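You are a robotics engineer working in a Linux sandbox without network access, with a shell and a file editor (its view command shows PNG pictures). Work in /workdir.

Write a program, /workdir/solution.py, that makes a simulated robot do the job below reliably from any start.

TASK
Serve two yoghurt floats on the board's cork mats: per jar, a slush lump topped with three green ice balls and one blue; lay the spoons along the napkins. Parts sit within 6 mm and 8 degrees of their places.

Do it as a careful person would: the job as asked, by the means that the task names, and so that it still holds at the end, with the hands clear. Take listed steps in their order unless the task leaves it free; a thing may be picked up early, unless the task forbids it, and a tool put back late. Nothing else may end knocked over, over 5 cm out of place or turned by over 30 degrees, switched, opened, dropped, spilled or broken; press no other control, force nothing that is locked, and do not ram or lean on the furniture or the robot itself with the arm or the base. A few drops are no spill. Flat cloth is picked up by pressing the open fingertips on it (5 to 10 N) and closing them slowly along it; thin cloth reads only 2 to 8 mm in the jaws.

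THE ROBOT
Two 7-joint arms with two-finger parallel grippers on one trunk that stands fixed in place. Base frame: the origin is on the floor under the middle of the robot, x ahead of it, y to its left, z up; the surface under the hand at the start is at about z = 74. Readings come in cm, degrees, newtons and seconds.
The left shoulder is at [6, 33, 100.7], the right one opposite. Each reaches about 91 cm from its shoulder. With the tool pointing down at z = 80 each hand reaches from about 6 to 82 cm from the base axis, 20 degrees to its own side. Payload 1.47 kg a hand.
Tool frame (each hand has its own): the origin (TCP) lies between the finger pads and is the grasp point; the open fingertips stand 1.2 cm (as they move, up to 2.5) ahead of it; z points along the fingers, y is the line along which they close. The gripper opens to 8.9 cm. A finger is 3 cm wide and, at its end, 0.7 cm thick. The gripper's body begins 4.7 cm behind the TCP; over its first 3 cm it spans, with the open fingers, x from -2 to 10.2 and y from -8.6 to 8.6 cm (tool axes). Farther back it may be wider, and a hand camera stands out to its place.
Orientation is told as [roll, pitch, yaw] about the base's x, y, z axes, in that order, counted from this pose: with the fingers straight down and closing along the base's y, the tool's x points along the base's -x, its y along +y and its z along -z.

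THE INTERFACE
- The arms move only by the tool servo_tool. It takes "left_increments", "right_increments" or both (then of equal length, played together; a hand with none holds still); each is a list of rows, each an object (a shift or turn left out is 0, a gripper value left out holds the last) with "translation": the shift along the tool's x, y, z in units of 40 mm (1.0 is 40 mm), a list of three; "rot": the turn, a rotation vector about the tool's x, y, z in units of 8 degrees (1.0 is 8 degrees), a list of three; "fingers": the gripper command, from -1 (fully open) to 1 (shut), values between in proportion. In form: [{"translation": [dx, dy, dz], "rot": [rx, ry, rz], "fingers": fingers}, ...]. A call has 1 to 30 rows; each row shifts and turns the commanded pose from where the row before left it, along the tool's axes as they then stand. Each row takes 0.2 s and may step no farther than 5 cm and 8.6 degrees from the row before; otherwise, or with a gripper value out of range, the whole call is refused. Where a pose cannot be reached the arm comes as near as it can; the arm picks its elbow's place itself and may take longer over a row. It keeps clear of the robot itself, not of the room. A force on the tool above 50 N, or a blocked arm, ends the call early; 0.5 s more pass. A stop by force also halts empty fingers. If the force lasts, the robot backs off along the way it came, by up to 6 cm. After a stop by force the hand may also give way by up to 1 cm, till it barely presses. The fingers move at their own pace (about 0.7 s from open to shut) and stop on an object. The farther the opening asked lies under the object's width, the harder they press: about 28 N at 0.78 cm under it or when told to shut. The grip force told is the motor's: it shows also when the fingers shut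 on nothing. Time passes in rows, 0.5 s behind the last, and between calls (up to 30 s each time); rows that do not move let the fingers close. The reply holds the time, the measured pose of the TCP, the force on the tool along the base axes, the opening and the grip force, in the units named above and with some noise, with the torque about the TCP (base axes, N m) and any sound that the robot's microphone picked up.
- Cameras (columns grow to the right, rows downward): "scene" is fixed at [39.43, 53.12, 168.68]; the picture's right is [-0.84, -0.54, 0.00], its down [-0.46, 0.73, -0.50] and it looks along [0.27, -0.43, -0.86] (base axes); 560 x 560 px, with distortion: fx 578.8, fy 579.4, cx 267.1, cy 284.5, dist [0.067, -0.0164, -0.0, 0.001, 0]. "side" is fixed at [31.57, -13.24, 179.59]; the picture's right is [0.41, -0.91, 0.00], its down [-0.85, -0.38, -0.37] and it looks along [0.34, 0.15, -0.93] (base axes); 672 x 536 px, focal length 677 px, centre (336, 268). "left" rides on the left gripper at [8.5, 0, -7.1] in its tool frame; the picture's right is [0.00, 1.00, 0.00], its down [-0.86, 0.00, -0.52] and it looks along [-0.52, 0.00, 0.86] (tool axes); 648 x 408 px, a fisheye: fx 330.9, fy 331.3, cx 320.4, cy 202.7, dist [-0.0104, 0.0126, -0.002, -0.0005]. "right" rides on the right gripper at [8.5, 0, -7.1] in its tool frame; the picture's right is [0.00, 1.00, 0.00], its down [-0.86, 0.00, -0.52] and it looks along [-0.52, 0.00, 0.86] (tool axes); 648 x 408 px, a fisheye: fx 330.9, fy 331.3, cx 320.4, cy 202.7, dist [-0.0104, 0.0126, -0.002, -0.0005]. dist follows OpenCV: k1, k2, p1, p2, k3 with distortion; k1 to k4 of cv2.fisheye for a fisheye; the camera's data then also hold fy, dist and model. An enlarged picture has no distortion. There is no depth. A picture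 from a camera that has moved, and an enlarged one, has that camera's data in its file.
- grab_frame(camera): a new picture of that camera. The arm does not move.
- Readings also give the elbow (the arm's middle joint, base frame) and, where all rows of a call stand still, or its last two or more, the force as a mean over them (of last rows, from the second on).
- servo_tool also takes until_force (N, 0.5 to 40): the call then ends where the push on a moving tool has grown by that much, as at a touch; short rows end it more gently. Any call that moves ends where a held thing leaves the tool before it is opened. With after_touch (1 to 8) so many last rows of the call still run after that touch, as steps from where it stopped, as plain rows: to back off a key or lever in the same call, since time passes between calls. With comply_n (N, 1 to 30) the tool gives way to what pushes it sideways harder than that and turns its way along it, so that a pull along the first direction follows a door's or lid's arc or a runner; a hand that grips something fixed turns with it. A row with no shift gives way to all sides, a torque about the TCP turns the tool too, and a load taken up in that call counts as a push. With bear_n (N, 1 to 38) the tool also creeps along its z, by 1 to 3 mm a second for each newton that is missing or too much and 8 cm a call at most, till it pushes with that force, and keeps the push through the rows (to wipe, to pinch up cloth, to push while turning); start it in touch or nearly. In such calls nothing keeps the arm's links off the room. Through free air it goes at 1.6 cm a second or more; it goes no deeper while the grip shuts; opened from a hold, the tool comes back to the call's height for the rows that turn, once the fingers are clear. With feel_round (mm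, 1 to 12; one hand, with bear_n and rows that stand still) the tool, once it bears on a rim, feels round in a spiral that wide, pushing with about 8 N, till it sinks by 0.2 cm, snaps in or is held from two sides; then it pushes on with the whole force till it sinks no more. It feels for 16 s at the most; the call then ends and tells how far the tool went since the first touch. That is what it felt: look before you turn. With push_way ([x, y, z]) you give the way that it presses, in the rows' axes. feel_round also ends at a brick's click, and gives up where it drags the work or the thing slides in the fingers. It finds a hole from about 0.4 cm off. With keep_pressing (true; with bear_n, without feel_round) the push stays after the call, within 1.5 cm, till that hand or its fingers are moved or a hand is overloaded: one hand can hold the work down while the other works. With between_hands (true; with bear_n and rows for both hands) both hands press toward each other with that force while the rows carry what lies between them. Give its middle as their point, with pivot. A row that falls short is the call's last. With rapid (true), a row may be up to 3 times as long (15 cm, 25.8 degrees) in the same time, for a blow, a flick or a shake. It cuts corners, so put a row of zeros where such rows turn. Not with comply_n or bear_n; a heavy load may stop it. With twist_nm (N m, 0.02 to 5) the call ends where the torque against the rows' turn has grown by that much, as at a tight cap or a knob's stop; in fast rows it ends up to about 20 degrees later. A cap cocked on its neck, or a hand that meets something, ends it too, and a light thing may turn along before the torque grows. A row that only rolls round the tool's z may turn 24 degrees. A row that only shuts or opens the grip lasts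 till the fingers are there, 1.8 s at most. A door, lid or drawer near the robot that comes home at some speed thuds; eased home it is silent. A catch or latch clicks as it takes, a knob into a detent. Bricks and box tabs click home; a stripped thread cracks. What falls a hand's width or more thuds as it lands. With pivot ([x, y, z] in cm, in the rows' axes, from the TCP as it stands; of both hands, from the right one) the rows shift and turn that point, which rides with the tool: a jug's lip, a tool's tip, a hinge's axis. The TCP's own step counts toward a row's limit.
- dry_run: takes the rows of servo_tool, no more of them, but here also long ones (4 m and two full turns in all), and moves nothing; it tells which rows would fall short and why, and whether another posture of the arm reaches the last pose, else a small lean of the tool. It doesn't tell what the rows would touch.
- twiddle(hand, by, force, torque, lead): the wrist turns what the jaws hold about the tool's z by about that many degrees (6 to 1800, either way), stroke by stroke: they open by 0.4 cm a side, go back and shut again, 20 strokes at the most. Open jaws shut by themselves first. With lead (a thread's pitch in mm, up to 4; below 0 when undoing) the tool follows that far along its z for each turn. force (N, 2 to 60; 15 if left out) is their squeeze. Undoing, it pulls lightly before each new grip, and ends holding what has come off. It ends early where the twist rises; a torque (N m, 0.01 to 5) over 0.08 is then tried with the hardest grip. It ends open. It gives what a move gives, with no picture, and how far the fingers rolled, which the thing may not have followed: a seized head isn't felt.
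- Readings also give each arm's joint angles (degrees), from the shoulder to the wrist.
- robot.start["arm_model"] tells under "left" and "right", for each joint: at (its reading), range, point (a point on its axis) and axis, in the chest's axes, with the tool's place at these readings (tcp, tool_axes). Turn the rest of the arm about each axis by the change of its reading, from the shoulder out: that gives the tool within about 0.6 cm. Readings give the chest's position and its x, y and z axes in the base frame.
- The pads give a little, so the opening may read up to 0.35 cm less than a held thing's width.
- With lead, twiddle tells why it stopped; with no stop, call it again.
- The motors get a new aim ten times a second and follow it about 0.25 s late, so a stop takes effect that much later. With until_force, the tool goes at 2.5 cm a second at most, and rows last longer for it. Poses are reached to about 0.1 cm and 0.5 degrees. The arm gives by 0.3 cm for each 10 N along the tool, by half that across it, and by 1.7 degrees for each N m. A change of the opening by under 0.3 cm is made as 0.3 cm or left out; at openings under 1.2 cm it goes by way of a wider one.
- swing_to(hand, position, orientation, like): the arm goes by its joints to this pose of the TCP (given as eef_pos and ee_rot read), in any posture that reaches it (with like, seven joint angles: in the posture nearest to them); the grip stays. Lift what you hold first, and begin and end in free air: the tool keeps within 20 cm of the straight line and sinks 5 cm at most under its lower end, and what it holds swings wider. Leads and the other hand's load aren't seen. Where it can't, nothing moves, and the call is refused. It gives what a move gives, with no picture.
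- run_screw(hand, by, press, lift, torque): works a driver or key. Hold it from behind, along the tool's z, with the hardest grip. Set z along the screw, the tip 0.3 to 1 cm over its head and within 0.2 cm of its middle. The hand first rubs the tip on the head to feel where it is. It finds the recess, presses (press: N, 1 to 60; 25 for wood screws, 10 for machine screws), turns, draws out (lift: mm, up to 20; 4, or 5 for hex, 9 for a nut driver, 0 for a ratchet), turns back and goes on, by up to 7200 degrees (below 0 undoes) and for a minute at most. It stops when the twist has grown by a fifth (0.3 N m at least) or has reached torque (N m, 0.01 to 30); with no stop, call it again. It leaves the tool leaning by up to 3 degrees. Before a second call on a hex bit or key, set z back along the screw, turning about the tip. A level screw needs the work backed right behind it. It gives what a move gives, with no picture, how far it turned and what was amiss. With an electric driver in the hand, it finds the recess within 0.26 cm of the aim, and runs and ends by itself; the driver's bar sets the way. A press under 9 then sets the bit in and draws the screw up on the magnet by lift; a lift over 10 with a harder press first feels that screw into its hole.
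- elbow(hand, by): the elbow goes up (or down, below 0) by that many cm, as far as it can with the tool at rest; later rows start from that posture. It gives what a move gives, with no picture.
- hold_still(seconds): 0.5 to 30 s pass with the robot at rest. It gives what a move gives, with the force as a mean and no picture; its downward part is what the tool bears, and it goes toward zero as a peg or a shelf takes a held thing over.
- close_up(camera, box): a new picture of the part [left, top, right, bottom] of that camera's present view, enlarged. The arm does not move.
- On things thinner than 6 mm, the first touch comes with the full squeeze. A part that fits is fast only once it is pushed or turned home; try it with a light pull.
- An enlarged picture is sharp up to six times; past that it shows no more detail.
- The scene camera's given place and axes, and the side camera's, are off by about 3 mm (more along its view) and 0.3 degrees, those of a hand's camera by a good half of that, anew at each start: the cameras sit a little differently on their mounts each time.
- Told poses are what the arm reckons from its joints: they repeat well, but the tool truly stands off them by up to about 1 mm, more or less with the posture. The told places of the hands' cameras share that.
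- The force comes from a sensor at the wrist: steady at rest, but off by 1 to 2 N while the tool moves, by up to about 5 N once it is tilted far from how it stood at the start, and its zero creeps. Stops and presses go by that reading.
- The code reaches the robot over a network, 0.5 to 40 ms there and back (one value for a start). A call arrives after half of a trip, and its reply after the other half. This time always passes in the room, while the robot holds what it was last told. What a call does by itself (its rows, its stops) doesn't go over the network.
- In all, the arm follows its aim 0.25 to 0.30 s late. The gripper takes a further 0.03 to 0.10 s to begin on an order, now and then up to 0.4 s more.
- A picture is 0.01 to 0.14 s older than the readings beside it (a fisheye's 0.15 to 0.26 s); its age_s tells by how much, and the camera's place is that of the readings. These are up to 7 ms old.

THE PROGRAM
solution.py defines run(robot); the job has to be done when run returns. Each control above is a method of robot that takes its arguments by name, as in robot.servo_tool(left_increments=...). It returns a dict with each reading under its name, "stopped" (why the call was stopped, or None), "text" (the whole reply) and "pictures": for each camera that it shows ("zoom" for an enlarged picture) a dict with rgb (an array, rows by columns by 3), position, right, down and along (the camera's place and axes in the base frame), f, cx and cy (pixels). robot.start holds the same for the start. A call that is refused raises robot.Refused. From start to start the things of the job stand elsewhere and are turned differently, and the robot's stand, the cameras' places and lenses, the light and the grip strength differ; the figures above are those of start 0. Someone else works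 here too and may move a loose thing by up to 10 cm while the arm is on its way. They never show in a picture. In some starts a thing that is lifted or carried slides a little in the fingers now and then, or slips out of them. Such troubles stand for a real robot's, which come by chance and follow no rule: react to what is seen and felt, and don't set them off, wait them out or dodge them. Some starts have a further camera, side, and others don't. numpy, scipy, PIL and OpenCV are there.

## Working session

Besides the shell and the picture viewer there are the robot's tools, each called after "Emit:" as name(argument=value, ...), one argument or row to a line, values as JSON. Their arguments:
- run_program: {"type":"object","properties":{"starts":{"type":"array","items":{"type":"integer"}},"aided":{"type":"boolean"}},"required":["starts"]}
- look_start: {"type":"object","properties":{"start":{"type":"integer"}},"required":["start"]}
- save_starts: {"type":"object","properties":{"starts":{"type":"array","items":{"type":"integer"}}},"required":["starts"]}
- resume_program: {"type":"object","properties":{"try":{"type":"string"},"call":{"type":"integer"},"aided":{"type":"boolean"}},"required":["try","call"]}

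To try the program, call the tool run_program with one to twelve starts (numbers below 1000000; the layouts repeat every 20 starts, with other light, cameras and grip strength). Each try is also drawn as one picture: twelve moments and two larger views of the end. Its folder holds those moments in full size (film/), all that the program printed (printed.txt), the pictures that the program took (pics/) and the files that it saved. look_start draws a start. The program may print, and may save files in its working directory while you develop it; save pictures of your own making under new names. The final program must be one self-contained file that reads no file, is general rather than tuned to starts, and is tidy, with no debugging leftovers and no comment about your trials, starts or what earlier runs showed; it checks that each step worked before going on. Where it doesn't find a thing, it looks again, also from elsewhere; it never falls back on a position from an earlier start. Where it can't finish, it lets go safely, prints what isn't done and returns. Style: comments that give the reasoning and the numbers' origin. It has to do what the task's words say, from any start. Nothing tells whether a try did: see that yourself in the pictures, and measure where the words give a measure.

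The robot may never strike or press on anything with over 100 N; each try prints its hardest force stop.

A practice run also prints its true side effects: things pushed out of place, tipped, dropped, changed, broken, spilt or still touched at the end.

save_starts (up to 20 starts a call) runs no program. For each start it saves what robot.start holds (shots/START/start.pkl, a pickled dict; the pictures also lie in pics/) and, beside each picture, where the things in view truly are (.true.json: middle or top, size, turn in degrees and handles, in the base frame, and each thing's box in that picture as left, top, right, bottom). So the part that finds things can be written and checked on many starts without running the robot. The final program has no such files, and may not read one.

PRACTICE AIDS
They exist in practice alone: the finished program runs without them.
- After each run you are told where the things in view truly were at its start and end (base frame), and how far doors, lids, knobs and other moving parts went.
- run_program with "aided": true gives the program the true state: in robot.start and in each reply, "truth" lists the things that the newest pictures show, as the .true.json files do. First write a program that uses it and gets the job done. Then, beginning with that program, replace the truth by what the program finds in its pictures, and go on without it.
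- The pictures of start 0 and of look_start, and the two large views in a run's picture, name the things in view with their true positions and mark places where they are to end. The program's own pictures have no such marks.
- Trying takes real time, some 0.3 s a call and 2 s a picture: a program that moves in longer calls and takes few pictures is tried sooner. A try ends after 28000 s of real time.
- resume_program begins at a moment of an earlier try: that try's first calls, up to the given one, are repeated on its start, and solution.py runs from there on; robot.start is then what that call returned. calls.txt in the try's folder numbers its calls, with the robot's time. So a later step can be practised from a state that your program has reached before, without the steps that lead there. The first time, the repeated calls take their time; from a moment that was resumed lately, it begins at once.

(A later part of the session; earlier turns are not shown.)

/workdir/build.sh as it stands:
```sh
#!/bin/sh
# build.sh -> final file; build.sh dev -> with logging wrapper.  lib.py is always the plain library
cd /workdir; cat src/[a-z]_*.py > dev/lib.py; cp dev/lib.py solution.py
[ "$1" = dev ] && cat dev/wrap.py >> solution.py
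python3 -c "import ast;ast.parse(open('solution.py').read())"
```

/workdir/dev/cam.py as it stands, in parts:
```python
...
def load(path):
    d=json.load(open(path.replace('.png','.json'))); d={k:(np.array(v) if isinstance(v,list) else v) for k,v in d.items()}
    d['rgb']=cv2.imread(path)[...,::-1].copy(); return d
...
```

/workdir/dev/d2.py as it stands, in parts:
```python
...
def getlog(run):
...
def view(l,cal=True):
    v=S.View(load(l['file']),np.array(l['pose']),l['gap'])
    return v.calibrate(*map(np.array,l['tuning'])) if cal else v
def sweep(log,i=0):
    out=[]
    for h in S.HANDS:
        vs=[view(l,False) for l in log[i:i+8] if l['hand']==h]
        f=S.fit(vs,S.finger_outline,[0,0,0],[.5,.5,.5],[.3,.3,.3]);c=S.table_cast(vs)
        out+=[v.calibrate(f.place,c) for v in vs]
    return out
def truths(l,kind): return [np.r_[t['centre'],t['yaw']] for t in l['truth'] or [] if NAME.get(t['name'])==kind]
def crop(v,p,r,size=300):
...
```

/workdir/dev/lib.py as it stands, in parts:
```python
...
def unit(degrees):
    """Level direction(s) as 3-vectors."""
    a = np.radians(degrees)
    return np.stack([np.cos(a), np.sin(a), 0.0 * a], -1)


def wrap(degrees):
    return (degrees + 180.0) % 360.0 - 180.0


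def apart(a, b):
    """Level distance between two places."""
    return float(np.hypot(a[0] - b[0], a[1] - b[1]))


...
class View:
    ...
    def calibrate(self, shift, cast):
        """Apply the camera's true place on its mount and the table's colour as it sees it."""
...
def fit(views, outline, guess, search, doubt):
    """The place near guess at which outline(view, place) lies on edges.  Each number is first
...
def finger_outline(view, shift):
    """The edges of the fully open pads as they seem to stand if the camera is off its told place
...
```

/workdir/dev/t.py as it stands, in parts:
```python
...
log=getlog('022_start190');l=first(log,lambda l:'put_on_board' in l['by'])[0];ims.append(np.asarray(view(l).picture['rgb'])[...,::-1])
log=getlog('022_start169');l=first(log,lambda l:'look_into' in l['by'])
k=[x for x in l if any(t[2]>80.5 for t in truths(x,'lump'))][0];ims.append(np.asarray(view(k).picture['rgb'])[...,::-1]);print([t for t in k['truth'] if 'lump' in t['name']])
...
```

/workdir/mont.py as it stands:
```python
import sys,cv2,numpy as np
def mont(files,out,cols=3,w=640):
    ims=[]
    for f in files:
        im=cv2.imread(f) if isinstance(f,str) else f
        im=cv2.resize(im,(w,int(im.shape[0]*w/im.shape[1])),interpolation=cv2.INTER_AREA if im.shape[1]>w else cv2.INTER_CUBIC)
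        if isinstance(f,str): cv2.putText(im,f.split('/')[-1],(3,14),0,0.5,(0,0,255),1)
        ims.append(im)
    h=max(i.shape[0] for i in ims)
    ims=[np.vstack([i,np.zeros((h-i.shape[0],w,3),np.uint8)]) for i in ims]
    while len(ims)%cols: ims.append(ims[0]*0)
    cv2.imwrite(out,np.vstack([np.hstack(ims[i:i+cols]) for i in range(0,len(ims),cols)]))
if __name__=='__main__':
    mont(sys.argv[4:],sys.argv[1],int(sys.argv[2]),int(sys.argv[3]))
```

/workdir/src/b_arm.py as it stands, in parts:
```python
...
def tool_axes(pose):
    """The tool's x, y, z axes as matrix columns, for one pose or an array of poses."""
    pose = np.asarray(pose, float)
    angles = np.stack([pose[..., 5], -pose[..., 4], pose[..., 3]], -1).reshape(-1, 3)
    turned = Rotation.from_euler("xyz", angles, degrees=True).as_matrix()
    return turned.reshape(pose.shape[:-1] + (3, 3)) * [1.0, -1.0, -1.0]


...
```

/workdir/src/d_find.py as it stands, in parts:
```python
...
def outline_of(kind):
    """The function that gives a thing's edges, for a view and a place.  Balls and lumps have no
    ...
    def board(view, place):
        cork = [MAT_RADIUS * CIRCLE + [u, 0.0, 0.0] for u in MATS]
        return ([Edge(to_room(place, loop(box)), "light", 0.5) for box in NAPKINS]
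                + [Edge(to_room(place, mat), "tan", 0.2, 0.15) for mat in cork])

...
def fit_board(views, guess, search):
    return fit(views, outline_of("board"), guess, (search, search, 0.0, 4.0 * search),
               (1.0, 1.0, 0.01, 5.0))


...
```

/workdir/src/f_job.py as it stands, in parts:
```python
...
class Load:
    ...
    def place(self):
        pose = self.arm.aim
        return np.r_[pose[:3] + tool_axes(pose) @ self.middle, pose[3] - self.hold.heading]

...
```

```bash
cd /workdir && ls runs | tail -20; for s in 106 190; do echo == $s; head -60 runs/022_start$s/notes.txt | cut -c1-200; done; cat dev/ev.py; cat dev/data.py dev/mont.py
```

```text
015_start21
016_start0
016_start1
016_start2
016_start4
017_start4
018_start4
019_start4
020_start0
020_start2
021_start0
021_start2
022_start106
022_start127
022_start148
022_start169
022_start190
022_start211
022_start232
022_start253
== 106
[0 t0] clear 8.88 8.88 
   swing right [ 32. -48. 100.  -0.   0.   0.] [10.2, -42.4, -31.2, 141.7, -21.0, 77.2, -8.9]
[8 t39] survey [43.35  3.25 75.67 10.2 ] [2, 2, 6, 2, 2]
[8 t39] plan jar 1 left [57.14 42.14 78.6   0.  ] 0.0 15.0 0.0 -0.0
[10 t66] took [57.16 41.9  78.6   0.  ] [-0.03  0.    1.13] 7.88 27.9
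[11 t74] board [ 0.09 -0.1   0.   -0.4 ] 0.76 0.45
[11 t84] down True [-0.04 -0.02  0.02 -0.1   0.1   0.2 ]
[11 t84] release [ 32.5    1.27  80.92 -45.1    0.1    0.2 ] 7.88 27.9 [ 0.   0.2 -1. ]
[12 t92] check jar 1 [  0.01   0.07   0.03 -10.2 ] 0.0
[12 t92] plan jar 2 left [75.86 15.85 78.6   0.  ] 8.0 345.0 8.0 -0.45
[14 t109] took [75.8  15.72 78.6   0.  ] [0.05 0.   1.12] 7.8 27.7
[15 t116] board [ 0.06 -0.18  0.01 -0.2 ] 0.89 0.42
[15 t125] down True [-0.07  0.05  0.51  0.   -0.1  -0.2 ]
[15 t125] release [ 48.02   4.29  81.38 -30.     7.9   -0.2 ] 7.68 24.6 [-0.1 -0.2 -2.4]
[16 t133] check jar 2 [ -0.13   0.01   0.03 -10.2 ] 0.0
[16 t133] plan lump in jar 1 left [58.63 28.91 75.75  0.03] 0.0 0.0 0.0 -0.0
[18 t146] took [58.68 28.79 75.75  0.03] [0.06 0.   2.17] 4.84 2.4
[19 t153] inhand [0.06 0.   2.17] 0.04 0.93
[19 t153] rim [0.03 0.  ] 0.87 1.0
[19 t161] aim [0.03 0.01 4.91] [0. 0.] []
[19 t161] release [ 32.55   1.43  86.88 -45.1   -0.1   -0.1 ] 4.84 3.0 [ 0.1  0.  -0.3]
[20 t168] rim [-0.02  0.03] 0.98 1.0
[20 t168] stock [ 0.98 -0.13] off 0.99
[20 t182] stroke [-49.94   0.     0.  ] [-0.8  0.   0. ] -0.03 -0.1 2.3 [0.8 0.  3.2]
[21 t186] rim [0.   0.01] 0.97 1.0
[21 t186] stock [ 0.21 -0.18] off 0.28
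[21 t204] stroke [-49.92   0.     0.  ] [-0.2  0.2  0. ] -0.04 0.4 1.9 [ 0.9 -0.5  3. ]
[22 t208] rim [-0.02 -0.01] 1.0 1.0
[22 t208] stock [-0.03  0.06] off 0.07
[22 t208] plan lump in jar 2 left [63.38 22.44 75.75  0.04] 0.0 345.0 0.0 -0.0
[24 t222] took [63.36 22.3  75.75  0.03] [-0.   -0.    2.22] 4.8 2.6
[25 t228] inhand [-0.   -0.    2.22] 0.18 0.69
[25 t228] rim [-0.04  0.02] 0.73 1.0
[25 t240] aim [ 0.02 -0.03  4.86] [0. 0.] []
[25 t240] release [ 48.11   4.13  86.88 -30.1    0.     0.3 ] 4.8 3.0 [ 0.   0.1 -0.2]
[26 t247] rim [-0.   -0.01] 0.77 1.0
[26 t247] stock [ 0.47 -0.52] off 0.7
[26 t262] stroke [-34.41   0.     0.  ] [-0.45  0.5   0.  ] 0.0 0.4 2.3 [ 0.5 -0.6  2.7]
[27 t267] rim [ 0.   -0.02] 0.75 1.0
[27 t267] stock [0.   0.03] off 0.03
[27 t267] plan green ball in jar 1 right [ 44.56 -21.5   75.2   -0.01] None 15.0 0.0 -0.0
[29 t285] took [ 44.45 -21.48  75.2   -0.  ] [ 0.04 -0.    1.7 ] 2.32 0.0
[30 t291] inhand [ 0.04 -0.    1.7 ] -0.07 0.87
[30 t291] rim [-0.02 -0.24] 1.0 1.0
[30 t302] aim [-1.2   0.79  5.54] [-1.24  0.81] []
[30 t302] release [31.3   1.94 87.04 60.   -0.2   0.2 ] 2.32 0.2 [ 0.5  0.2 -0.4]
[31 t307] rim [-0. -0.] 1.0 1.0
[31 t307] stock [-0.01  0.3 ] [-1.29  0.81] off 0.3 0.22
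[31 t325] stroke [112.19  -8.     0.  ] [-0.8  0.7  0. ] -0.13 0.0 -0.3 [0.6 0.  0.2]
[32 t329] rim [-0.02 -0.08] 1.0 1.0
[32 t329] stock [0.01 0.39] [-1.56  1.08] off 0.39 0.17
[32 t329] plan green ball in jar 1 left [ 51.09 -11.81  75.2   -0.01] None 315.0 0.0 -0.0
[34 t350] took [ 51.03 -11.69  75.2    0.04] [-0.01  0.    1.72] 2.28 0.3
[35 t357] inhand [-0.01  0.    1.72] 0.04 0.94
[35 t357] rim [-0.06  0.25] 0.73 1.0
[35 t367] aim [1.15 0.93 5.58] [1.19 0.88] [2.66]
[35 t367] release [ 33.58   2.26  87.1  -44.8   -0.1    0.2 ] 2.28 0.1 [-0.3  0.   0.1]
[36 t372] rim [0.16 0.07] 0.92 1.0
[36 t372] stock [-0.09  0.07] [-1.59  1.08] [1.09 0.94] off 0.11 0.2 0.49
[36 t388] stroke [-124.9    8.     0. ] [-0.2  1.5  0. ] -0.13 0.4 0.7 [-0.4 -0.2  0.2]
== 190
[0 t0] clear 8.88 8.88 
   swing right [ 32. -48. 100.  -0.   0.   0.] [9.1, -41.8, -30.5, 141.8, -20.3, 76.8, -9.7]
[8 t38] survey [ 45.61   7.66  75.7  522.05] [2, 2, 6, 2, 2]
[8 t38] plan jar 1 left [64.83 31.02 78.6   0.  ] 0.0 0.0 0.0 -0.0
TROUBLE the jar is not where it was
[9 t51] clear 8.88 8.88 
[17 t80] survey [ 45.62   7.65  75.7  522.07] [2, 2, 6, 2, 2]
[17 t80] plan jar 1 left [61.38 35.44 78.6   0.  ] 0.0 0.0 0.0 -0.0
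[19 t104] took [61.45 35.39 78.6   0.  ] [-0.05  0.    1.17] 7.75 28.7
[20 t111] board [-0.64  0.26  0.    0.26] 1.0 0.02
TROUBLE the board is not where it was
[20 t111] clear 7.59 8.88 
[20 t123] down True [ 0.02  0.    0.49 -0.2  -0.1  -0.  ]
[20 t123] release [61.52 35.39 80.26 -0.2  -0.1  -0.  ] 7.59 23.4 [-0.2  0.2 -2.3]
[28 t157] survey [ 45.61   7.65  75.7  522.05] [2, 2, 6, 2, 2]
[28 t157] plan jar 1 left [61.45 35.42 78.6   0.  ] 0.0 0.0 0.0 -0.0
   swing right [ 32. -48. 100.   0.   0.   0.] [1.6, -39.4, -25.3, 142.3, -15.9, 74.9, -14.2]
[30 t183] took [61.45 35.41 78.6   0.  ] [-0.08 -0.    1.13] 7.73 28.4
[31 t190] board [-0.29  0.07 -0.   -0.11] 0.42 0.05
TROUBLE the board is not where it was
[31 t190] clear 7.73 8.88 
[31 t206] down True [-0.02  0.04  0.01  0.2   0.1   0.1 ]
[31 t206] release [61.5  35.45 79.74  0.2   0.1   0.1 ] 7.73 27.6 [ 0.1  0.1 -2.2]
[39 t238] survey [ 45.61   7.65  75.7  522.07] [2, 2, 6, 2, 2]
[39 t238] plan jar 1 left [61.36 35.5  78.6   0.  ] 0.0 0.0 0.0 -0.0
[41 t262] took [61.45 35.45 78.6   0.  ] [-0.01 -0.    1.15] 7.73 27.6
[42 t269] board [-0.35  0.26  0.    0.69] 0.29 0.04
TROUBLE the board is not where it was
[42 t269] clear 7.73 8.88 
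[42 t284] down True [-0.02 -0.02  0.01  0.    0.    0.1 ]
[42 t284] release [61.44 35.43 79.76  0.    0.    0.1 ] 7.73 28.0 [ 0.   0.3 -3. ]
[50 t317] survey [ 45.62   7.65  75.7  522.09] [2, 2, 6, 2, 2]
[50 t317] plan jar 1 left [61.38 35.46 78.6   0.  ] 0.0 0.0 0.0 -0.0
[52 t343] took [61.45 35.43 78.6   0.  ] [ 0.04 -0.    1.15] 7.73 27.6
[53 t350] board [-0.27  0.16  0.    0.33] 0.19 0.05
TROUBLE the board is not where it was
[53 t350] clear 7.73 8.88 
[53 t365] down True [-0.01 -0.02  0.   -0.1   0.2  -0.  ]
[53 t365] release [61.4  35.41 79.75 -0.1   0.2  -0.  ] 7.73 27.6 [-0.1  0.5 -2.5]
[61 t399] survey [ 45.61   7.65  75.7  522.1 ] [2, 2, 6, 2, 2]
[61 t399] plan jar 1 left [61.41 35.42 78.6   0.  ] 0.0 0.0 0.0 -0.0
   swing right [ 32. -48. 100.   0.   0.   0.] [1.0, -39.1, -24.6, 142.2, -15.6, 74.9, -14.5]
[63 t425] took [61.45 35.41 78.6   0.  ] [-0.04 -0.    1.16] 7.73 27.9
[64 t432] board [-0.34  0.2   0.    0.44] 0.25 0.05
TROUBLE the board is not where it was
[64 t432] clear 7.73 8.88 
[64 t445] down True [ 0.06  0.02  0.73 -0.2   0.    0.2 ]
[64 t445] release [61.55 35.43 80.49 -0.2   0.    0.2 ] 7.57 24.1 [-0.2  0.  -2.5]
[72 t479] survey [ 45.63   7.65  75.7  522.08] [2, 2, 6, 2, 2]
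[72 t479] plan jar 1 left [61.46 35.47 78.6   0.  ] 0.0 0.0 0.0 -0.0
[74 t504] took [61.5 35.4 78.6  0. ] [0.02 0.   1.1 ] 7.73 28.2
[75 t511] board [-0.73  0.29  0.    0.23] 0.86 0.02
TROUBLE the board is not where it was
[75 t511] clear 7.64 8.88 
[75 t520] down True [ 0.02 -0.    0.34  0.   -0.1   0.1 ]
[75 t520] release [61.5  35.4  80.04 -0.   -0.1   0.1 ] 7.64 26.6 [-0.2  0.1 -1.9]
[83 t556] survey [ 45.61   7.64  75.71 522.05] [2, 2, 6, 2, 2]
[83 t556] plan jar 1 left [61.52 35.47 78.6   0.  ] 0.0 0.0 0.0 -0.0
[85 t580] took [61.55 35.38 78.6   0.  ] [-0.04 -0.    1.17] 7.73 27.9
[86 t587] board [-0.56  0.23  0.    0.21] 0.31 0.04
"""ev.py RUN... : final errors from the last truth in log.json"""
from d2 import *
def errors(T):
    b=[np.r_[t['centre'][:2],75.7,t['yaw']] for t in T if t['name']=='serving board'][-1]
    return b
if __name__=='__main__':
  for run in sys.argv[1:]:
    log=json.load(open(run+'/log.json'));out=[]
    b=[truths(l,'board')[0] for l in log if truths(l,'board')][-1];b[2]=75.7
    fin=json.load(open(run+'/final.json')) if os.path.exists(run+'/final.json') else None
    for sl in S.recipe():
        g=S.to_room(b,np.array(sl.offset)+(sl.jar.offset if sl.jar else 0))
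        for l in log[::-1]:
            c=[t for t in truths(l,sl.kind) if S.apart(t,g)<1.5]
            if c: t=min(c,key=lambda t:S.apart(t,g));out.append(f"{sl.kind[0]}{np.linalg.norm(t[:3]-g):.2f}"+(f"/{S.wrap(t[3]-b[3]):.0f}" if sl.kind=='spoon' else ''));break
        else: out.append(sl.kind[0]+'---')
    print(run.split('/')[-1],*out)
import sys,glob,json,os,numpy as np,cv2
sys.path.insert(0,'/workdir/dev');sys.path.insert(0,'/workdir')
from cam import *
def survey(run):
    log=json.load(open(run+'/log.json'))
    fs=sorted(f for f in glob.glob(run+'/pics/*.png') if not os.path.basename(f).startswith('000'))
    assert len(fs)==len(log),(run,len(fs),len(log))
    for l,f in zip(log,fs): l['file']=f; l['pic']=load(f)
    return log
SURVEYS=sorted(glob.glob('/workdir/runs/010_*')+glob.glob('/workdir/runs/011_*'))cat: dev/mont.py: No such file or directory
```

View /workdir/start0/pics/000_scene.png

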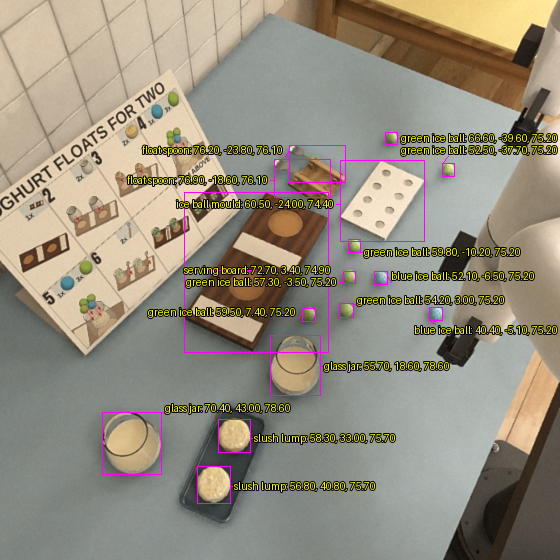

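```bash
cd /workdir && ./build.sh dev && cd dev && cat > t_board.py <<'E'
from d2 import *
for run in sorted(glob.glob('/workdir/runs/022_*')+glob.glob('/workdir/runs/021_*')):
    log=getlog(run);b=[truths(l,'board')[0] for l in log if truths(l,'board')][0];b[2]=75.7
    vs=sweep(log)
    f=S.fit_board(vs,b,0.6);print(run[-12:],b,'all',f.place-b,[np.round(l['tuning'][0],2) for l in log[:2]])
    for v in vs:
        f=S.fit_board([v],b,0.6)
        if f.cover>.3: print('    ',v.eye.round(),(f.place-b)[[0,1,3]],round(f.agree,2),round(f.cover,2))
E
python3 t_board.py
```

```text
s/021_start0 [72.7  3.4 75.7 95. ] all [0.01 0.11 0.   0.33] [array([-0.17, -0.1 ,  0.16]), array([ 0.09, -0.11, -0.19])]
     [ 69.  38. 111.] [-0.04  0.11  0.3 ] 0.91 1.0
     [ 70.  12. 111.] [0.01 0.11 0.3 ] 0.95 1.0
     [ 69. -38. 111.] [0.07 0.08 0.32] 0.96 0.71
     [ 70. -12. 111.] [0.02 0.12 0.28] 0.99 1.0
s/021_start2 [  65.3    1.7   75.7 -178. ] all [-0.09  0.03 -0.01 -0.22] [array([-0.15, -0.06, -0.1 ]), array([ 0.3 , -0.  , -0.08])]
     [ 44.  38. 111.] [-0.14 -0.03 -0.25] 0.89 0.5
     [ 69.  38. 111.] [-0.14  0.09 -0.27] 0.94 1.0
     [ 70.  12. 111.] [-0.05  0.07 -0.33] 1.0 0.81
     [ 45.  12. 111.] [-0.08  0.01 -0.36] 1.0 0.37
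     [ 44. -38. 111.] [-0.15 -0.03 -0.14] 0.98 0.46
     [ 69. -38. 111.] [-0.11 -0.09 -0.23] 0.95 1.0
     [ 70. -12. 111.] [-0.06  0.03 -0.21] 1.0 0.81
     [ 45. -12. 111.] [-0.08  0.07 -0.13] 1.0 0.38
022_start106 [43.5  2.9 75.7 10. ] all [-0.15  0.35 -0.03  0.2 ] [array([-0.12,  0.11,  0.35]), array([-0.13, -0.14,  0.01])]
     [ 44.  38. 111.] [-0.32  0.5   0.27] 0.88 1.0
     [ 69.  38. 111.] [-0.19  0.51  0.19] 0.91 0.64
     [ 70.  12. 111.] [-0.08  0.28  0.38] 0.93 0.46
     [ 45.  12. 111.] [-0.1   0.37  0.17] 0.94 0.93
     [ 44. -38. 111.] [-0.15 -0.19  0.62] 0.95 0.9
     [ 69. -38. 111.] [-0.06 -0.34  0.53] 0.94 0.76
     [ 45. -12. 111.] [-0.03 -0.03  0.5 ] 0.96 0.9
022_start127 [ 58.   10.   75.7 -90. ] all [-0.   -0.03  0.02  0.13] [array([-0.02,  0.16,  0.  ]), array([-0.24,  0.19,  0.06])]
     [ 44.  38. 111.] [-0.14 -0.13 -0.07] 0.91 0.79
     [ 69.  38. 111.] [-0.14 -0.08 -0.14] 0.96 0.9
     [ 70.  12. 111.] [-0.03 -0.05 -0.14] 0.98 0.85
     [ 45.  12. 111.] [-0.13 -0.05 -0.01] 0.94 0.63
     [ 44. -38. 111.] [0.   0.13 0.11] 0.99 0.42
     [ 69. -38. 111.] [ 0.06 -0.1   0.16] 0.95 0.72
     [ 70. -12. 111.] [0.07 0.01 0.11] 0.95 0.91
     [ 45. -12. 111.] [0.05 0.06 0.07] 0.99 0.49
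022_start148 [ 58.   -5.   75.7 -90. ] all [ 0.06  0.07 -0.07  0.09] [array([-0.13, -0.11,  0.16]), array([-0.25,  0.1 , -0.09])]
     [ 44.  38. 111.] [-0.01  0.37  0.45] 0.91 0.5
     [ 69.  38. 111.] [0.1  0.26 0.31] 0.82 0.81
     [ 70.  12. 111.] [0.06 0.22 0.18] 0.96 0.84
     [ 45.  12. 111.] [-0.03  0.32  0.11] 0.98 0.5
     [ 44. -38. 111.] [-0.    0.03  0.14] 0.93 0.78
     [ 69. -38. 111.] [ 0.06 -0.11  0.14] 0.9 0.84
     [ 70. -12. 111.] [0.1  0.   0.13] 0.97 0.86
     [ 45. -12. 111.] [0.12 0.05 0.03] 1.0 0.56
022_start169 [ 61.5  -1.6  75.7 -97. ] all [ 0.18 -0.07 -0.03  0.62] [array([-0.2 ,  0.09, -0.03]), array([ 0.01, -0.06, -0.09])]
     [ 44.  38. 111.] [ 0.04 -0.06  0.61] 0.94 0.36
     [ 69.  38. 111.] [-0.03 -0.04  0.44] 0.81 0.93
     [ 70.  12. 111.] [0.05 0.06 0.38] 0.97 0.95
     [ 44. -38. 111.] [ 0.22 -0.29  0.27] 0.97 0.48
     [ 69. -38. 111.] [ 0.3  -0.22  0.23] 0.95 0.99
     [ 70. -12. 111.] [ 0.27 -0.07  0.27] 0.99 0.91
022_start190 [ 45.7   7.6  75.7 162. ] all [-0.09  0.06 -0.    0.05] [array([-0.13,  0.06, -0.07]), array([-0.32, -0.02,  0.23])]
     [ 44.  38. 111.] [-0.14  0.07 -0.01] 0.91 1.0
     [ 69.  38. 111.] [-0.15  0.15 -0.05] 0.94 0.41
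     [ 70.  12. 111.] [-0.06  0.14  0.01] 0.98 0.49
     [ 45.  12. 111.] [-0.06  0.03 -0.05] 1.0 0.95
     [ 44. -38. 111.] [-0.16 -0.01  0.19] 0.99 0.8
     [ 69. -38. 111.] [-0.14 -0.01  0.19] 0.97 0.74
     [ 45. -12. 111.] [-0.03  0.08  0.13] 0.98 0.94
022_start211 [ 69.4  17.4  75.7 -84. ] all [-0.08 -0.08 -0.03 -0.07] [array([-0.16,  0.1 , -0.08]), array([ 0.13, -0.09, -0.16])]
     [ 69.  38. 111.] [-0.08 -0.04 -0.1 ] 0.96 1.0
     [ 70.  12. 111.] [-0.05  0.01 -0.07] 0.98 1.0
     [ 69. -38. 111.] [-0.08 -0.28 -0.15] 1.0 0.44
     [ 70. -12. 111.] [-0.1  -0.2   0.04] 0.89 1.0
022_start232 [ 57.4   9.2  75.7 -89. ] all [-0.01  0.01  0.07  0.08] [array([-0.04,  0.07,  0.02]), array([-0.07,  0.11,  0.15])]
     [ 44.  38. 111.] [ 0.08 -0.15  0.1 ] 0.9 0.79
     [ 69.  38. 111.] [ 0.01 -0.15  0.26] 0.94 0.89
     [ 70.  12. 111.] [0.02 0.03 0.13] 1.0 0.86
     [ 45.  12. 111.] [ 0.02 -0.07  0.15] 0.99 0.64
     [ 44. -38. 111.] [-0.09  0.09  0.15] 0.98 0.47
     [ 69. -38. 111.] [-0.1   0.13  0.15] 0.95 0.79
     [ 70. -12. 111.] [-0.05  0.09  0.1 ] 0.95 0.92
     [ 45. -12. 111.] [-0.07  0.1   0.05] 0.97 0.55
022_start253 [ 62.4   3.9  75.7 -84. ] all [ 0.02 -0.04 -0.02 -0.08] [array([-0.09,  0.09,  0.01]), array([ 0.21,  0.25, -0.25])]
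     [ 44.  38. 111.] [-0.17 -0.02 -0.18] 0.96 0.37
     [ 69.  38. 111.] [-0.14  0.01 -0.37] 0.9 1.0
     [ 70.  12. 111.] [-0.02 -0.02 -0.4 ] 0.99 1.0
     [ 44. -38. 111.] [-0.03 -0.13  0.07] 0.97 0.33
     [ 69. -38. 111.] [ 0.11 -0.1  -0.14] 0.96 0.92
     [ 70. -12. 111.] [ 0.08 -0.02 -0.14] 0.95 0.98
```

```bash
cd /workdir/dev && cat > t_cal.py <<'E'
from d2 import *
from scipy.spatial.transform import Rotation as R
import copy
def outl(view,p):   # p: shift(3), rot(3) deg, board(4)
    ax=S.tool_axes(view.pose);rot=R.from_rotvec(ax@p[3:6],degrees=True).as_matrix()
    E=S.finger_outline(view,np.zeros(3))+S.outline_of('board')(view,p[6:])
    for e in E: e.points=view.eye+(e.points-view.eye-ax@p[:3])@rot
    return E
def apply(v,p,cast):
    v.calibrate(p[:3],cast);ax=S.tool_axes(v.pose);rot=R.from_rotvec(ax@p[3:6],degrees=True).as_matrix()
    v.axes=v.axes@rot.T;return v
def rimerr(ls,mk):
    out=[]
    for l in ls:
        v=mk(l);J=[t for t in truths(l,'jar') if S.apart(t,v.eye)<8]
        if not J: continue
        f=S.fit([v],S.outline_of('jar'),J[0],(.5,.5,0,0),(2,2,.02,.04))
        e=(f.place-J[0])[:3];out.append([e@S.unit(l['pose'][3]),e@S.unit(l['pose'][3]+90),e[0],e[1]])
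    return np.array(out)
for run in sorted(glob.glob('/workdir/runs/022_*')+glob.glob('/workdir/runs/021_*')):
    log=getlog(run);b=[truths(l,'board')[0] for l in log if truths(l,'board')][0];b[2]=75.7
    for h in S.HANDS:
        L=[l for l in log[:8] if l['hand']==h];sh,cast=map(np.array,L[0]['tuning'])
        vs=[view(l,False).calibrate(np.zeros(3),cast) for l in L]
        for v in vs: v.seen=((np.hypot(*(np.indices(v.seen.shape)[::-1]-np.array([v.picture['cx'],v.picture['cy']])[:,None,None]))<335)&(np.indices(v.seen.shape)[0]<385)).astype(np.uint8)
        ft=S.fit(vs,outl,np.r_[sh,0,0,0,b],[0]*10,[.3]*3+[.3]*3+[.001]*4)
        ff=S.fit(vs,outl,np.r_[sh,0,0,0,b],[0]*10,[.3]*3+[.3]*3+[1,1,.01,3])
        ls=[l for l in log if l['hand']==h and 'overlook' in l['by'] and not l['load']][:14]
        print(run[-12:],h,sh,'true',ft.place[:6],'free',ff.place[:6],ff.place[6:]-b)
        if ls:
            for name,mk in (('old',view),('true',lambda l:apply(view(l,False),ft.place,cast)),('free',lambda l:apply(view(l,False),ff.place,cast))):
                e=rimerr(ls,mk)
                if len(e): print('       ',name,len(e),e.mean(0),'rms %.2f'%np.sqrt((e[:,:2]**2).sum(1).mean()))
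E
time python3 t_cal.py
```

```text
s/021_start0 left [-0.17 -0.1   0.16] true [-0.19 -0.12  0.15 -0.14  0.12 -0.04] free [-0.17 -0.11  0.16  0.03 -0.02 -0.08] [0.01 0.12 0.   0.39]
        old 14 [-0.04  0.02 -0.02  0.03] rms 0.06
        true 14 [-0.03  0.   -0.01  0.02] rms 0.05
        free 14 [-0.04  0.03 -0.02  0.05] rms 0.07
s/021_start0 right [ 0.09 -0.11 -0.19] true [ 0.11 -0.14 -0.18 -0.12 -0.1  -0.05] free [ 0.12 -0.12 -0.17  0.03 -0.16 -0.06] [-0.07  0.1   0.    0.35]
        old 14 [-0.01  0.05 -0.02  0.04] rms 0.05
        true 14 [-0.02  0.04 -0.02  0.04] rms 0.05
        free 14 [-0.02  0.06 -0.03  0.06] rms 0.07
s/021_start2 left [-0.15 -0.06 -0.1 ] true [-0.16 -0.1  -0.11 -0.02  0.07 -0.2 ] free [-0.17 -0.07 -0.12  0.11  0.15 -0.16] [ 0.05  0.09  0.   -0.17]
        old 14 [0.   0.05 0.04 0.04] rms 0.08
        true 14 [-0.01  0.06  0.03  0.04] rms 0.08
        free 14 [0.01 0.07 0.05 0.05] rms 0.09
s/021_start2 right [ 0.3  -0.   -0.08] true [ 0.3   0.01 -0.09 -0.04  0.08  0.11] free [ 0.29  0.03 -0.1   0.03  0.14  0.15] [ 0.03  0.06  0.   -0.28]
        old 12 [ 0.02  0.06 -0.04  0.07] rms 0.09
        true 12 [ 0.04  0.04 -0.01  0.06] rms 0.07
        free 12 [ 0.05  0.04 -0.    0.06] rms 0.07
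022_start106 left [-0.12  0.11  0.35] true [-0.16 -0.03  0.32 -0.48  0.3  -0.43] free [-0.17 -0.    0.29 -0.29  0.42 -0.38] [0.09 0.15 0.   0.23]
        old 14 [-0.17  0.02 -0.06  0.16] rms 0.21
        true 14 [-0.13 -0.02 -0.07  0.12] rms 0.17
        free 14 [-0.12  0.   -0.05  0.12] rms 0.15
022_start106 right [-0.13 -0.14  0.01] true [-0.12 -0.08  0.01  0.05 -0.06  0.29] free [-0.14 -0.07 -0.    0.09  0.06  0.3 ] [ 0.06  0.02 -0.    0.33]
        old 14 [-0.04  0.08 -0.07  0.01] rms 0.10
        true 14 [-0.04  0.05 -0.06 -0.01] rms 0.08
        free 14 [-0.03  0.06 -0.06 -0.  ] rms 0.08
022_start127 left [-0.02  0.16  0.  ] true [-0.03  0.18 -0.02  0.17  0.13 -0.06] free [-0.03  0.18 -0.02  0.19  0.1  -0.04] [-0.02  0.02 -0.   -0.04]
        old 14 [-0.09 -0.   -0.09  0.03] rms 0.12
        true 14 [-0.05  0.01 -0.06  0.03] rms 0.09
        free 14 [-0.06  0.01 -0.07  0.03] rms 0.10
022_start127 right [-0.24  0.19  0.06] true [-0.21  0.21  0.09 -0.01 -0.22  0.09] free [-0.22  0.21  0.09  0.04 -0.21  0.11] [-0.01  0.05 -0.    0.02]
        old 8 [0.03 0.04 0.02 0.06] rms 0.07
        true 8 [ 0.    0.03 -0.    0.04] rms 0.07
        free 8 [0.01 0.04 0.   0.05] rms 0.07
022_start148 left [-0.13 -0.11  0.16] true [-0.15 -0.15  0.14 -0.32  0.15  0.02] free [-0.15 -0.12  0.14 -0.14  0.18  0.06] [ 0.06  0.16 -0.    0.07]
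        old 4 [-0.08  0.23  0.04  0.22] rms 0.29
        true 4 [-0.07  0.18  0.03  0.16] rms 0.25
        free 4 [-0.06  0.18  0.04  0.18] rms 0.24
022_start148 right [-0.25  0.1  -0.09] true [-0.21  0.12 -0.07  0.01 -0.22  0.14] free [-0.23  0.15 -0.07  0.12 -0.16  0.18] [ 0.03  0.08 -0.    0.01]
        old 4 [-0.15  0.04 -0.16  0.03] rms 0.22
        true 4 [-0.14  0.03 -0.15  0.03] rms 0.24
        free 4 [-0.14  0.04 -0.15  0.04] rms 0.24
022_start169 left [-0.2   0.09 -0.03] true [-0.2   0.09 -0.02  0.02 -0.07 -0.04] free [-0.21  0.11 -0.03  0.2   0.05 -0.01] [0.1  0.14 0.   0.56]
        old 14 [-0.04  0.08  0.02  0.1 ] rms 0.11
        true 14 [-0.05  0.09  0.02  0.11] rms 0.12
        free 14 [-0.04  0.1   0.03  0.12] rms 0.13
022_start169 right [ 0.01 -0.06 -0.09] true [ 0.06 -0.   -0.02  0.35 -0.46  0.03] free [-0.   -0.01 -0.1   0.28  0.06  0.06] [0.27 0.02 0.   0.35]
        old 14 [ 0.05 -0.12  0.05 -0.12] rms 0.14
        true 14 [ 0.   -0.08  0.   -0.08] rms 0.09
        free 14 [ 0.06 -0.1   0.06 -0.1 ] rms 0.12
022_start190 left [-0.13  0.06 -0.07] true [-0.15  0.02 -0.08 -0.03  0.13 -0.21] free [-0.15  0.02 -0.09  0.    0.17 -0.22] [0.03 0.03 0.   0.15]
        old 8 [-0.05  0.04 -0.05  0.04] rms 0.07
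        true 8 [-0.04  0.05 -0.04  0.05] rms 0.08
        free 8 [-0.03  0.06 -0.03  0.06] rms 0.08
022_start190 right [-0.32 -0.02  0.23] true [-0.32 -0.02  0.23 -0.09 -0.01  0.11] free [-0.33 -0.    0.22 -0.05  0.12  0.16] [ 0.07  0.05  0.   -0.02]
022_start211 left [-0.16  0.1  -0.08] true [-0.18  0.11 -0.09  0.06  0.14 -0.02] free [-0.17  0.13 -0.09  0.17  0.09  0.03] [-0.01  0.08  0.   -0.03]
        old 14 [-0.03  0.07 -0.03  0.08] rms 0.10
        true 14 [-0.02  0.07 -0.02  0.08] rms 0.10
        free 14 [-0.02  0.08 -0.02  0.09] rms 0.11
022_start211 right [ 0.13 -0.09 -0.16] true [ 0.11 -0.04 -0.19  0.19  0.22  0.13] free [ 0.11 -0.05 -0.19  0.13  0.2   0.11] [ 0.   -0.06 -0.    0.02]
        old 2 [-0.03  0.01 -0.03  0.01] rms 0.05
        true 2 [-0.01  0.03 -0.01  0.03] rms 0.06
        free 2 [-0.01  0.02 -0.01  0.02] rms 0.06
022_start232 left [-0.04  0.07  0.02] true [-0.03  0.11  0.04  0.14 -0.07  0.07] free [-0.05  0.12  0.02  0.29  0.07  0.05] [0.1  0.1  0.   0.27]
        old 14 [0.03 0.11 0.08 0.09] rms 0.13
        true 14 [0.01 0.11 0.07 0.1 ] rms 0.13
        free 14 [0.03 0.13 0.09 0.11] rms 0.15
022_start232 right [-0.07  0.11  0.15] true [-0.08  0.09  0.14 -0.15  0.06 -0.01] free [-0.09  0.11  0.12 -0.07  0.19  0.06] [ 0.07  0.09 -0.    0.04]
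        old 6 [-0.02  0.07 -0.07  0.02] rms 0.09
        true 6 [-0.01  0.04 -0.05  0.01] rms 0.07
        free 6 [-0.01  0.05 -0.05  0.01] rms 0.08
022_start253 left [-0.09  0.09  0.01] true [-0.09  0.07  0.    0.11  0.04 -0.18] free [-0.12  0.06 -0.03  0.08  0.26 -0.22] [ 0.12 -0.05 -0.   -0.18]
        old 14 [-0.03 -0.   -0.03  0.03] rms 0.08
        true 14 [-0.02  0.03 -0.01  0.05] rms 0.09
        free 14 [0.   0.03 0.01 0.04] rms 0.07
022_start253 right [ 0.21  0.25 -0.25] true [ 0.21  0.26 -0.24  0.13 -0.05 -0.03] free [ 0.19  0.28 -0.27  0.17  0.14  0.04] [ 0.12  0.06  0.   -0.07]
        old 9 [-0.05  0.02 -0.05  0.01] rms 0.07
        true 9 [-0.06  0.04 -0.06  0.03] rms 0.08
        free 9 [-0.04  0.03 -0.04  0.02] rms 0.06
real	0m37.036s
user	0m34.974s
sys	0m0.364s
```

```bash
cd /workdir/dev && cat > t_cal2.py <<'E'
from d2 import *
for run in ['022_start106','022_start169','022_start232','022_start211']:
    log=getlog(run)
    for h in S.HANDS:
        rows=[]
        for l in log:
            if l['hand']!=h or 'overlook' not in l['by'] or l['load']: continue
            v=view(l);J=[t for t in truths(l,'jar') if S.apart(t,v.eye)<8]
            if not J: continue
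            f=S.fit([v],S.outline_of('jar'),J[0],(.5,.5,0,0),(2,2,.02,.04))
            rows.append([l['pose'][3],*(f.place-J[0])[:2]])
        r=np.array(rows);c,s=np.cos(np.radians(r[:,0])),np.sin(np.radians(r[:,0]))
        A=np.r_[np.c_[c,-s,1+0*c,0*c],np.c_[s,c,0*c,1+0*c]];y=np.r_[r[:,1],r[:,2]]
        x=np.linalg.lstsq(A,y,rcond=None)[0]
        print(run,h,len(r),'head range',r[:,0].min().round(),r[:,0].max().round(),'tool',x[:2],'base',x[2:],'res',(A@x-y).std().round(3))
E
time python3 t_cal2.py; python3 - <<'E'
import json
l=json.load(open('/workdir/runs/022_start106/log.json'))[-1]
print(l['truth'][:3])
E
```

```text
022_start106 left 20 head range -125.0 15.0 tool [-0.09 -0.04] base [-0.    0.14] res 0.057
022_start106 right 18 head range -19.0 112.0 tool [0.   0.11] base [-0.01 -0.06] res 0.029
022_start169 left 23 head range -120.0 0.0 tool [-0.04 -0.01] base [0.06 0.09] res 0.028
022_start169 right 14 head range -0.0 0.0 tool [-3.41 -1.34] base [3.46 1.22] res 0.035
022_start232 left 27 head range -59.0 31.0 tool [-0.09 -0.02] base [0.17 0.07] res 0.031
022_start232 right 6 head range 1.0 111.0 tool [0.06 0.08] base [-0.07 -0.06] res 0.029
022_start211 left 31 head range -93.0 42.0 tool [-0.01 -0.05] base [0.   0.11] res 0.043
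022_start211 right 2 head range 6.0 6.0 tool [ 11.26 -22.61] base [-13.55  21.34] res 0.0
[{'name': 'serving board', 'centre': [43.5, 2.9, 74.9], 'size': [32.0, 14.0, 1.7], 'yaw': 10.0, 'tilt': 0, 'foot_top_z': [74.0, 75.7]}, {'name': 'glass jar', 'centre': [32.6, 1.2, 79.8], 'size': [8.1, 8.1, 9.2], 'yaw': 152.0, 'tilt': 0, 'foot_top_z': [75.2, 84.4]}, {'name': 'slush lump', 'centre': [32.5, 1.3, 79.9], 'size': [5.0, 4.9, 2.6], 'yaw': -99.0, 'tilt': 0, 'foot_top_z': [78.6, 81.2]}]
real	0m6.669s
user	0m5.697s
sys	0m0.116s
```

```bash
cd /workdir/dev && sed -n 1,60p ../runs/022_start169/notes.txt | cut -c1-160 | grep -nE "lump|stock|stroke|TROUBLE|release|aim" | head -40; cat > t_tilt.py <<'E'
from d2 import *
log=getlog('022_start169');ims=[]
for i,l in enumerate(log[:60]):
    if 'look_into' not in l['by']: continue
    v=view(l)
    for t in l['truth']:
        if t['name']=='slush lump' and t['centre'][2]>78 and S.apart(t['centre'],v.eye)<6:
            J=min(truths(l,'jar'),key=lambda j:S.apart(j,t['centre']))
            print(i,np.array(t['centre'])-J[:3],t['tilt'],t['size'],t['foot_top_z'])
            im,d=crop(v,J,5.5,300);cv2.putText(im,f"{i} {t['tilt']}",(5,20),0,.6,(0,0,255),2);ims.append(im)
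ims=ims[:12]
while len(ims)%4: ims.append(ims[0]*0)
cv2.imwrite('/tmp/m.png',np.vstack([np.hstack(ims[i:i+4]) for i in range(0,len(ims),4)]))
E
python3 t_tilt.py
```

```text
9:[11 t82] release [ 62.5    9.55  81.39 -30.1   24.    -0.  ] 7.76 23.0 [ 0.   0.  -2.3]
16:[15 t129] release [ 60.6   -6.37  81.93 -30.4   24.1    0.2 ] 7.56 20.9 [ 0.2 -0.4 -2. ]
18:[16 t137] plan lump in jar 1 left [56.15 30.42 75.75  0.03] 0.0 15.0 0.0 -0.02
22:[19 t165] aim [-0.   -0.04  4.9 ] [0. 0.] []
23:[19 t165] release [ 63.02   9.31  86.92 -30.1   -0.1   -0.  ] 4.84 2.3 [-0.3 -0.3 -0.2]
25:[20 t171] stock [0.37 1.04] off 1.1
26:[20 t190] stroke [-82.52   0.     0.  ] [-0.25 -0.75  0.  ] -0.03 0.9 1.4 [-0.1  0.7  2.7]
28:[21 t195] stock [-0.62 -0.81] off 1.02
29:[21 t216] stroke [-82.53   0.     0.  ] [0.45 0.65 0.  ] -0.03 0.1 1.8 [-0.3 -0.4  2.8]
31:[22 t221] stock [-0.17 -0.18] off 0.25
32:[22 t221] plan lump in jar 2 left [51.7  23.83 75.75  0.04] 0.0 345.0 0.0 -0.0
36:[25 t249] aim [ 0.02 -0.03  4.93] [0. 0.] []
37:[25 t249] release [ 61.06  -6.62  86.96 -29.9    0.    -0.2 ] 4.84 2.6 [ 0.1 -0.1 -0.5]
40:[27 t261] stock off
41:TROUBLE the lump did not land in the jar
47:[37 t314] stock [-0.17 -0.17] off 0.24
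50:[39 t328] stock off
51:TROUBLE no lump is in view
57:[49 t381] stock [-0.17 -0.16] off 0.23
60:[51 t401] stock off
19 [0.3 1.  1.1] 42 [5.0, 4.9, 2.6] [77.6, 84.2]
20 [-0.6 -0.7  0.1] 0 [5.0, 4.9, 2.6] [78.6, 81.2]
21 [-0.2 -0.1  0.1] 0 [5.0, 4.9, 2.6] [78.6, 81.2]
25 [-0.5  0.9  1.2] 94 [5.0, 4.9, 2.6] [77.8, 84.3]
26 [-0.5  0.9  1.2] 94 [5.0, 4.9, 2.6] [77.8, 84.3]
36 [-0.2 -0.1  0.1] 0 [5.0, 4.9, 2.6] [78.6, 81.2]
38 [-0.5  0.9  1.2] 94 [5.0, 4.9, 2.6] [77.8, 84.3]
48 [-0.2 -0.1  0.1] 0 [5.0, 4.9, 2.6] [78.6, 81.2]
50 [-0.5  0.9  1.2] 94 [5.0, 4.9, 2.6] [77.8, 84.3]
```

View /tmp/m.png

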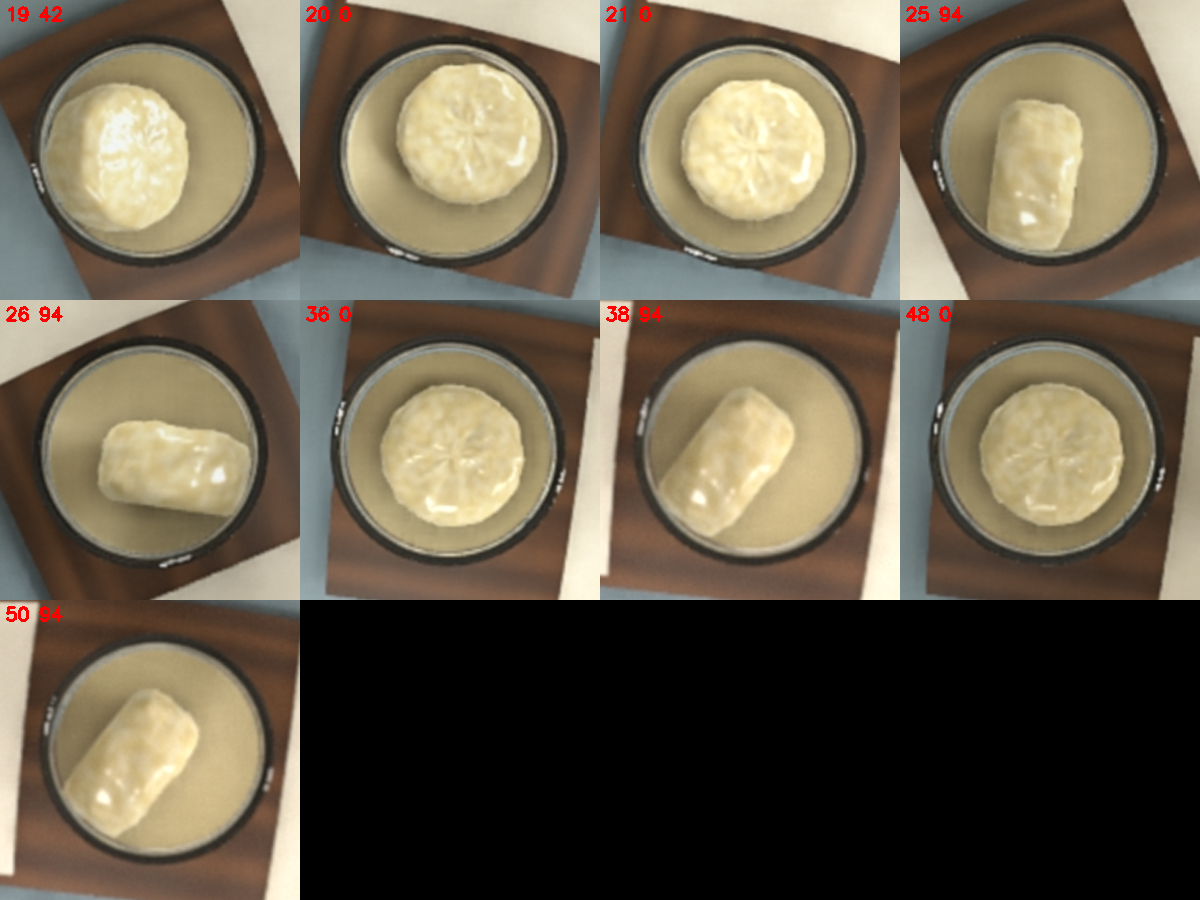

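```bash
cd /workdir/dev && cat > t_ldrop.py <<'E'
from d2 import *
import re
for run in sorted(glob.glob('/workdir/runs/01[5-9]_*')+glob.glob('/workdir/runs/0[2-9]*')) if len(sys.argv)<2 else sys.argv[1:]:
    try: log=json.load(open(run+'/log.json'))
    except Exception: continue
    for i,l in enumerate(log[:-1]):
        if l.get('load') and l['load'][0]=='lump' and 'put_in_jar' in l['by'] and l['truth']:
            h=[t for t in l['truth'] if t['name']=='slush lump' and t['centre'][2]>84]
            n=log[i+1];J=truths(n,'jar')
            if not J or not h: continue
            J=min(J,key=lambda j:S.apart(j,l['pose']))
            t=[t for t in n['truth'] if t['name']=='slush lump' and S.apart(t['centre'],J)<3]
            if not t: print(run[-12:],'lost');continue
            e=np.array(t[0]['centre'])-J[:3];hd=l['pose'][3]
            print(run[-12:],'inhand tilt',h[0]['tilt'],'pose tilt',round(l['pose'][4]),'mid',np.round(l['load'][1],2),'yaw-head',round(S.wrap(h[0]['yaw']-hd)),'| fwd %.2f side %.2f z %.1f tilt %d'%(e@S.unit(hd),e@S.unit(hd+90),e[2],t[0]['tilt']),'dyaw',round(S.wrap(t[0]['yaw']-h[0]['yaw'])))
E
python3 t_ldrop.py
```

```text
s/016_start0 inhand tilt 11 pose tilt 16 mid [-0.14 -0.    2.47] yaw-head -62 | fwd 0.91 side -0.17 z 0.1 tilt 0 dyaw 14
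s/016_start0 inhand tilt 8 pose tilt 16 mid [-0.03 -0.    2.33] yaw-head -79 | fwd -0.88 side 0.18 z 0.1 tilt 0 dyaw 2
s/016_start1 inhand tilt 16 pose tilt 16 mid [-0.   -0.    2.22] yaw-head -122 | fwd 0.79 side -0.62 z 0.1 tilt 0 dyaw 24
s/016_start1 inhand tilt 16 pose tilt 16 mid [-0.04  0.    2.25] yaw-head -94 | fwd 0.39 side -0.47 z 0.1 tilt 0 dyaw -2
s/016_start2 inhand tilt 0 pose tilt 16 mid [-0.04  0.    2.37] yaw-head -1 | fwd 0.53 side 0.07 z 0.1 tilt 0 dyaw 15
s/016_start2 inhand tilt 16 pose tilt 16 mid [-0.08  0.    2.19] yaw-head -77 | fwd 0.44 side 0.83 z 0.1 tilt 0 dyaw -10
s/016_start4 inhand tilt 16 pose tilt 16 mid [-0.01 -0.    2.23] yaw-head -127 | fwd 0.69 side -0.41 z 0.1 tilt 0 dyaw -5
s/016_start4 inhand tilt 8 pose tilt 16 mid [-0.05  0.    2.26] yaw-head -98 | fwd -0.03 side -0.94 z 0.1 tilt 0 dyaw -14
s/021_start0 inhand tilt 8 pose tilt 16 mid [-0.15  0.    2.43] yaw-head -64 | fwd 0.60 side -0.23 z 0.1 tilt 0 dyaw 9
s/021_start0 inhand tilt 8 pose tilt 16 mid [0.04 0.   2.34] yaw-head -79 | fwd 0.81 side -0.30 z 0.1 tilt 0 dyaw 7
s/021_start2 inhand tilt 0 pose tilt 16 mid [-0.02  0.    2.41] yaw-head -1 | fwd 0.83 side 0.36 z 0.1 tilt 0 dyaw 0
s/021_start2 inhand tilt 16 pose tilt 16 mid [-0.02  0.    2.18] yaw-head -77 | fwd -0.89 side -0.06 z 0.1 tilt 0 dyaw -1
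022_start106 inhand tilt 17 pose tilt 16 mid [0.06 0.   2.17] yaw-head -55 | fwd 0.85 side 0.56 z 0.1 tilt 0 dyaw 1
022_start106 inhand tilt 16 pose tilt 16 mid [-0.   -0.    2.22] yaw-head -41 | fwd 0.65 side -0.32 z 0.1 tilt 1 dyaw -1
022_start127 inhand tilt 16 pose tilt 16 mid [0.01 0.   2.24] yaw-head -50 | fwd -0.11 side 0.80 z 0.1 tilt 0 dyaw -3
022_start127 inhand tilt 16 pose tilt 16 mid [ 0.01 -0.    2.21] yaw-head -95 | fwd -0.04 side -0.14 z 0.1 tilt 0 dyaw -11
022_start148 inhand tilt 16 pose tilt 16 mid [0.06 0.   2.23] yaw-head -131 | fwd 0.33 side -0.97 z 0.1 tilt 0 dyaw 6
022_start148 inhand tilt 16 pose tilt 16 mid [ 0.02 -0.    2.22] yaw-head -101 | fwd 0.14 side 0.14 z 0.1 tilt 0 dyaw -2
022_start169 inhand tilt 16 pose tilt 16 mid [0.02 0.   2.22] yaw-head -139 | fwd -0.24 side 1.02 z 1.1 tilt 42 dyaw 8
022_start169 inhand tilt 16 pose tilt 16 mid [ 0.03 -0.    2.23] yaw-head -109 | fwd -0.88 side 0.53 z 1.2 tilt 94 dyaw 114
022_start211 inhand tilt 19 pose tilt 16 mid [-0.01  0.    2.19] yaw-head -43 | fwd 0.50 side -0.10 z 0.1 tilt 0 dyaw 1
022_start211 inhand tilt 16 pose tilt 16 mid [-0.03  0.    2.16] yaw-head -76 | fwd -0.27 side -0.90 z 0.1 tilt 0 dyaw 3
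022_start232 inhand tilt 16 pose tilt 16 mid [0.   0.   2.26] yaw-head -48 | fwd -0.73 side 0.42 z 0.1 tilt 0 dyaw 24
022_start232 inhand tilt 16 pose tilt 16 mid [-0.1  -0.    2.23] yaw-head -92 | fwd 0.00 side 0.00 z 0.1 tilt 0 dyaw -1
022_start253 inhand tilt 16 pose tilt 16 mid [0.03 0.   2.17] yaw-head -47 | fwd -0.54 side 0.48 z 0.1 tilt 0 dyaw 4
022_start253 inhand tilt 16 pose tilt 16 mid [ 0.04 -0.    2.18] yaw-head -77 | fwd 0.60 side -0.23 z 0.1 tilt 0 dyaw 4
```

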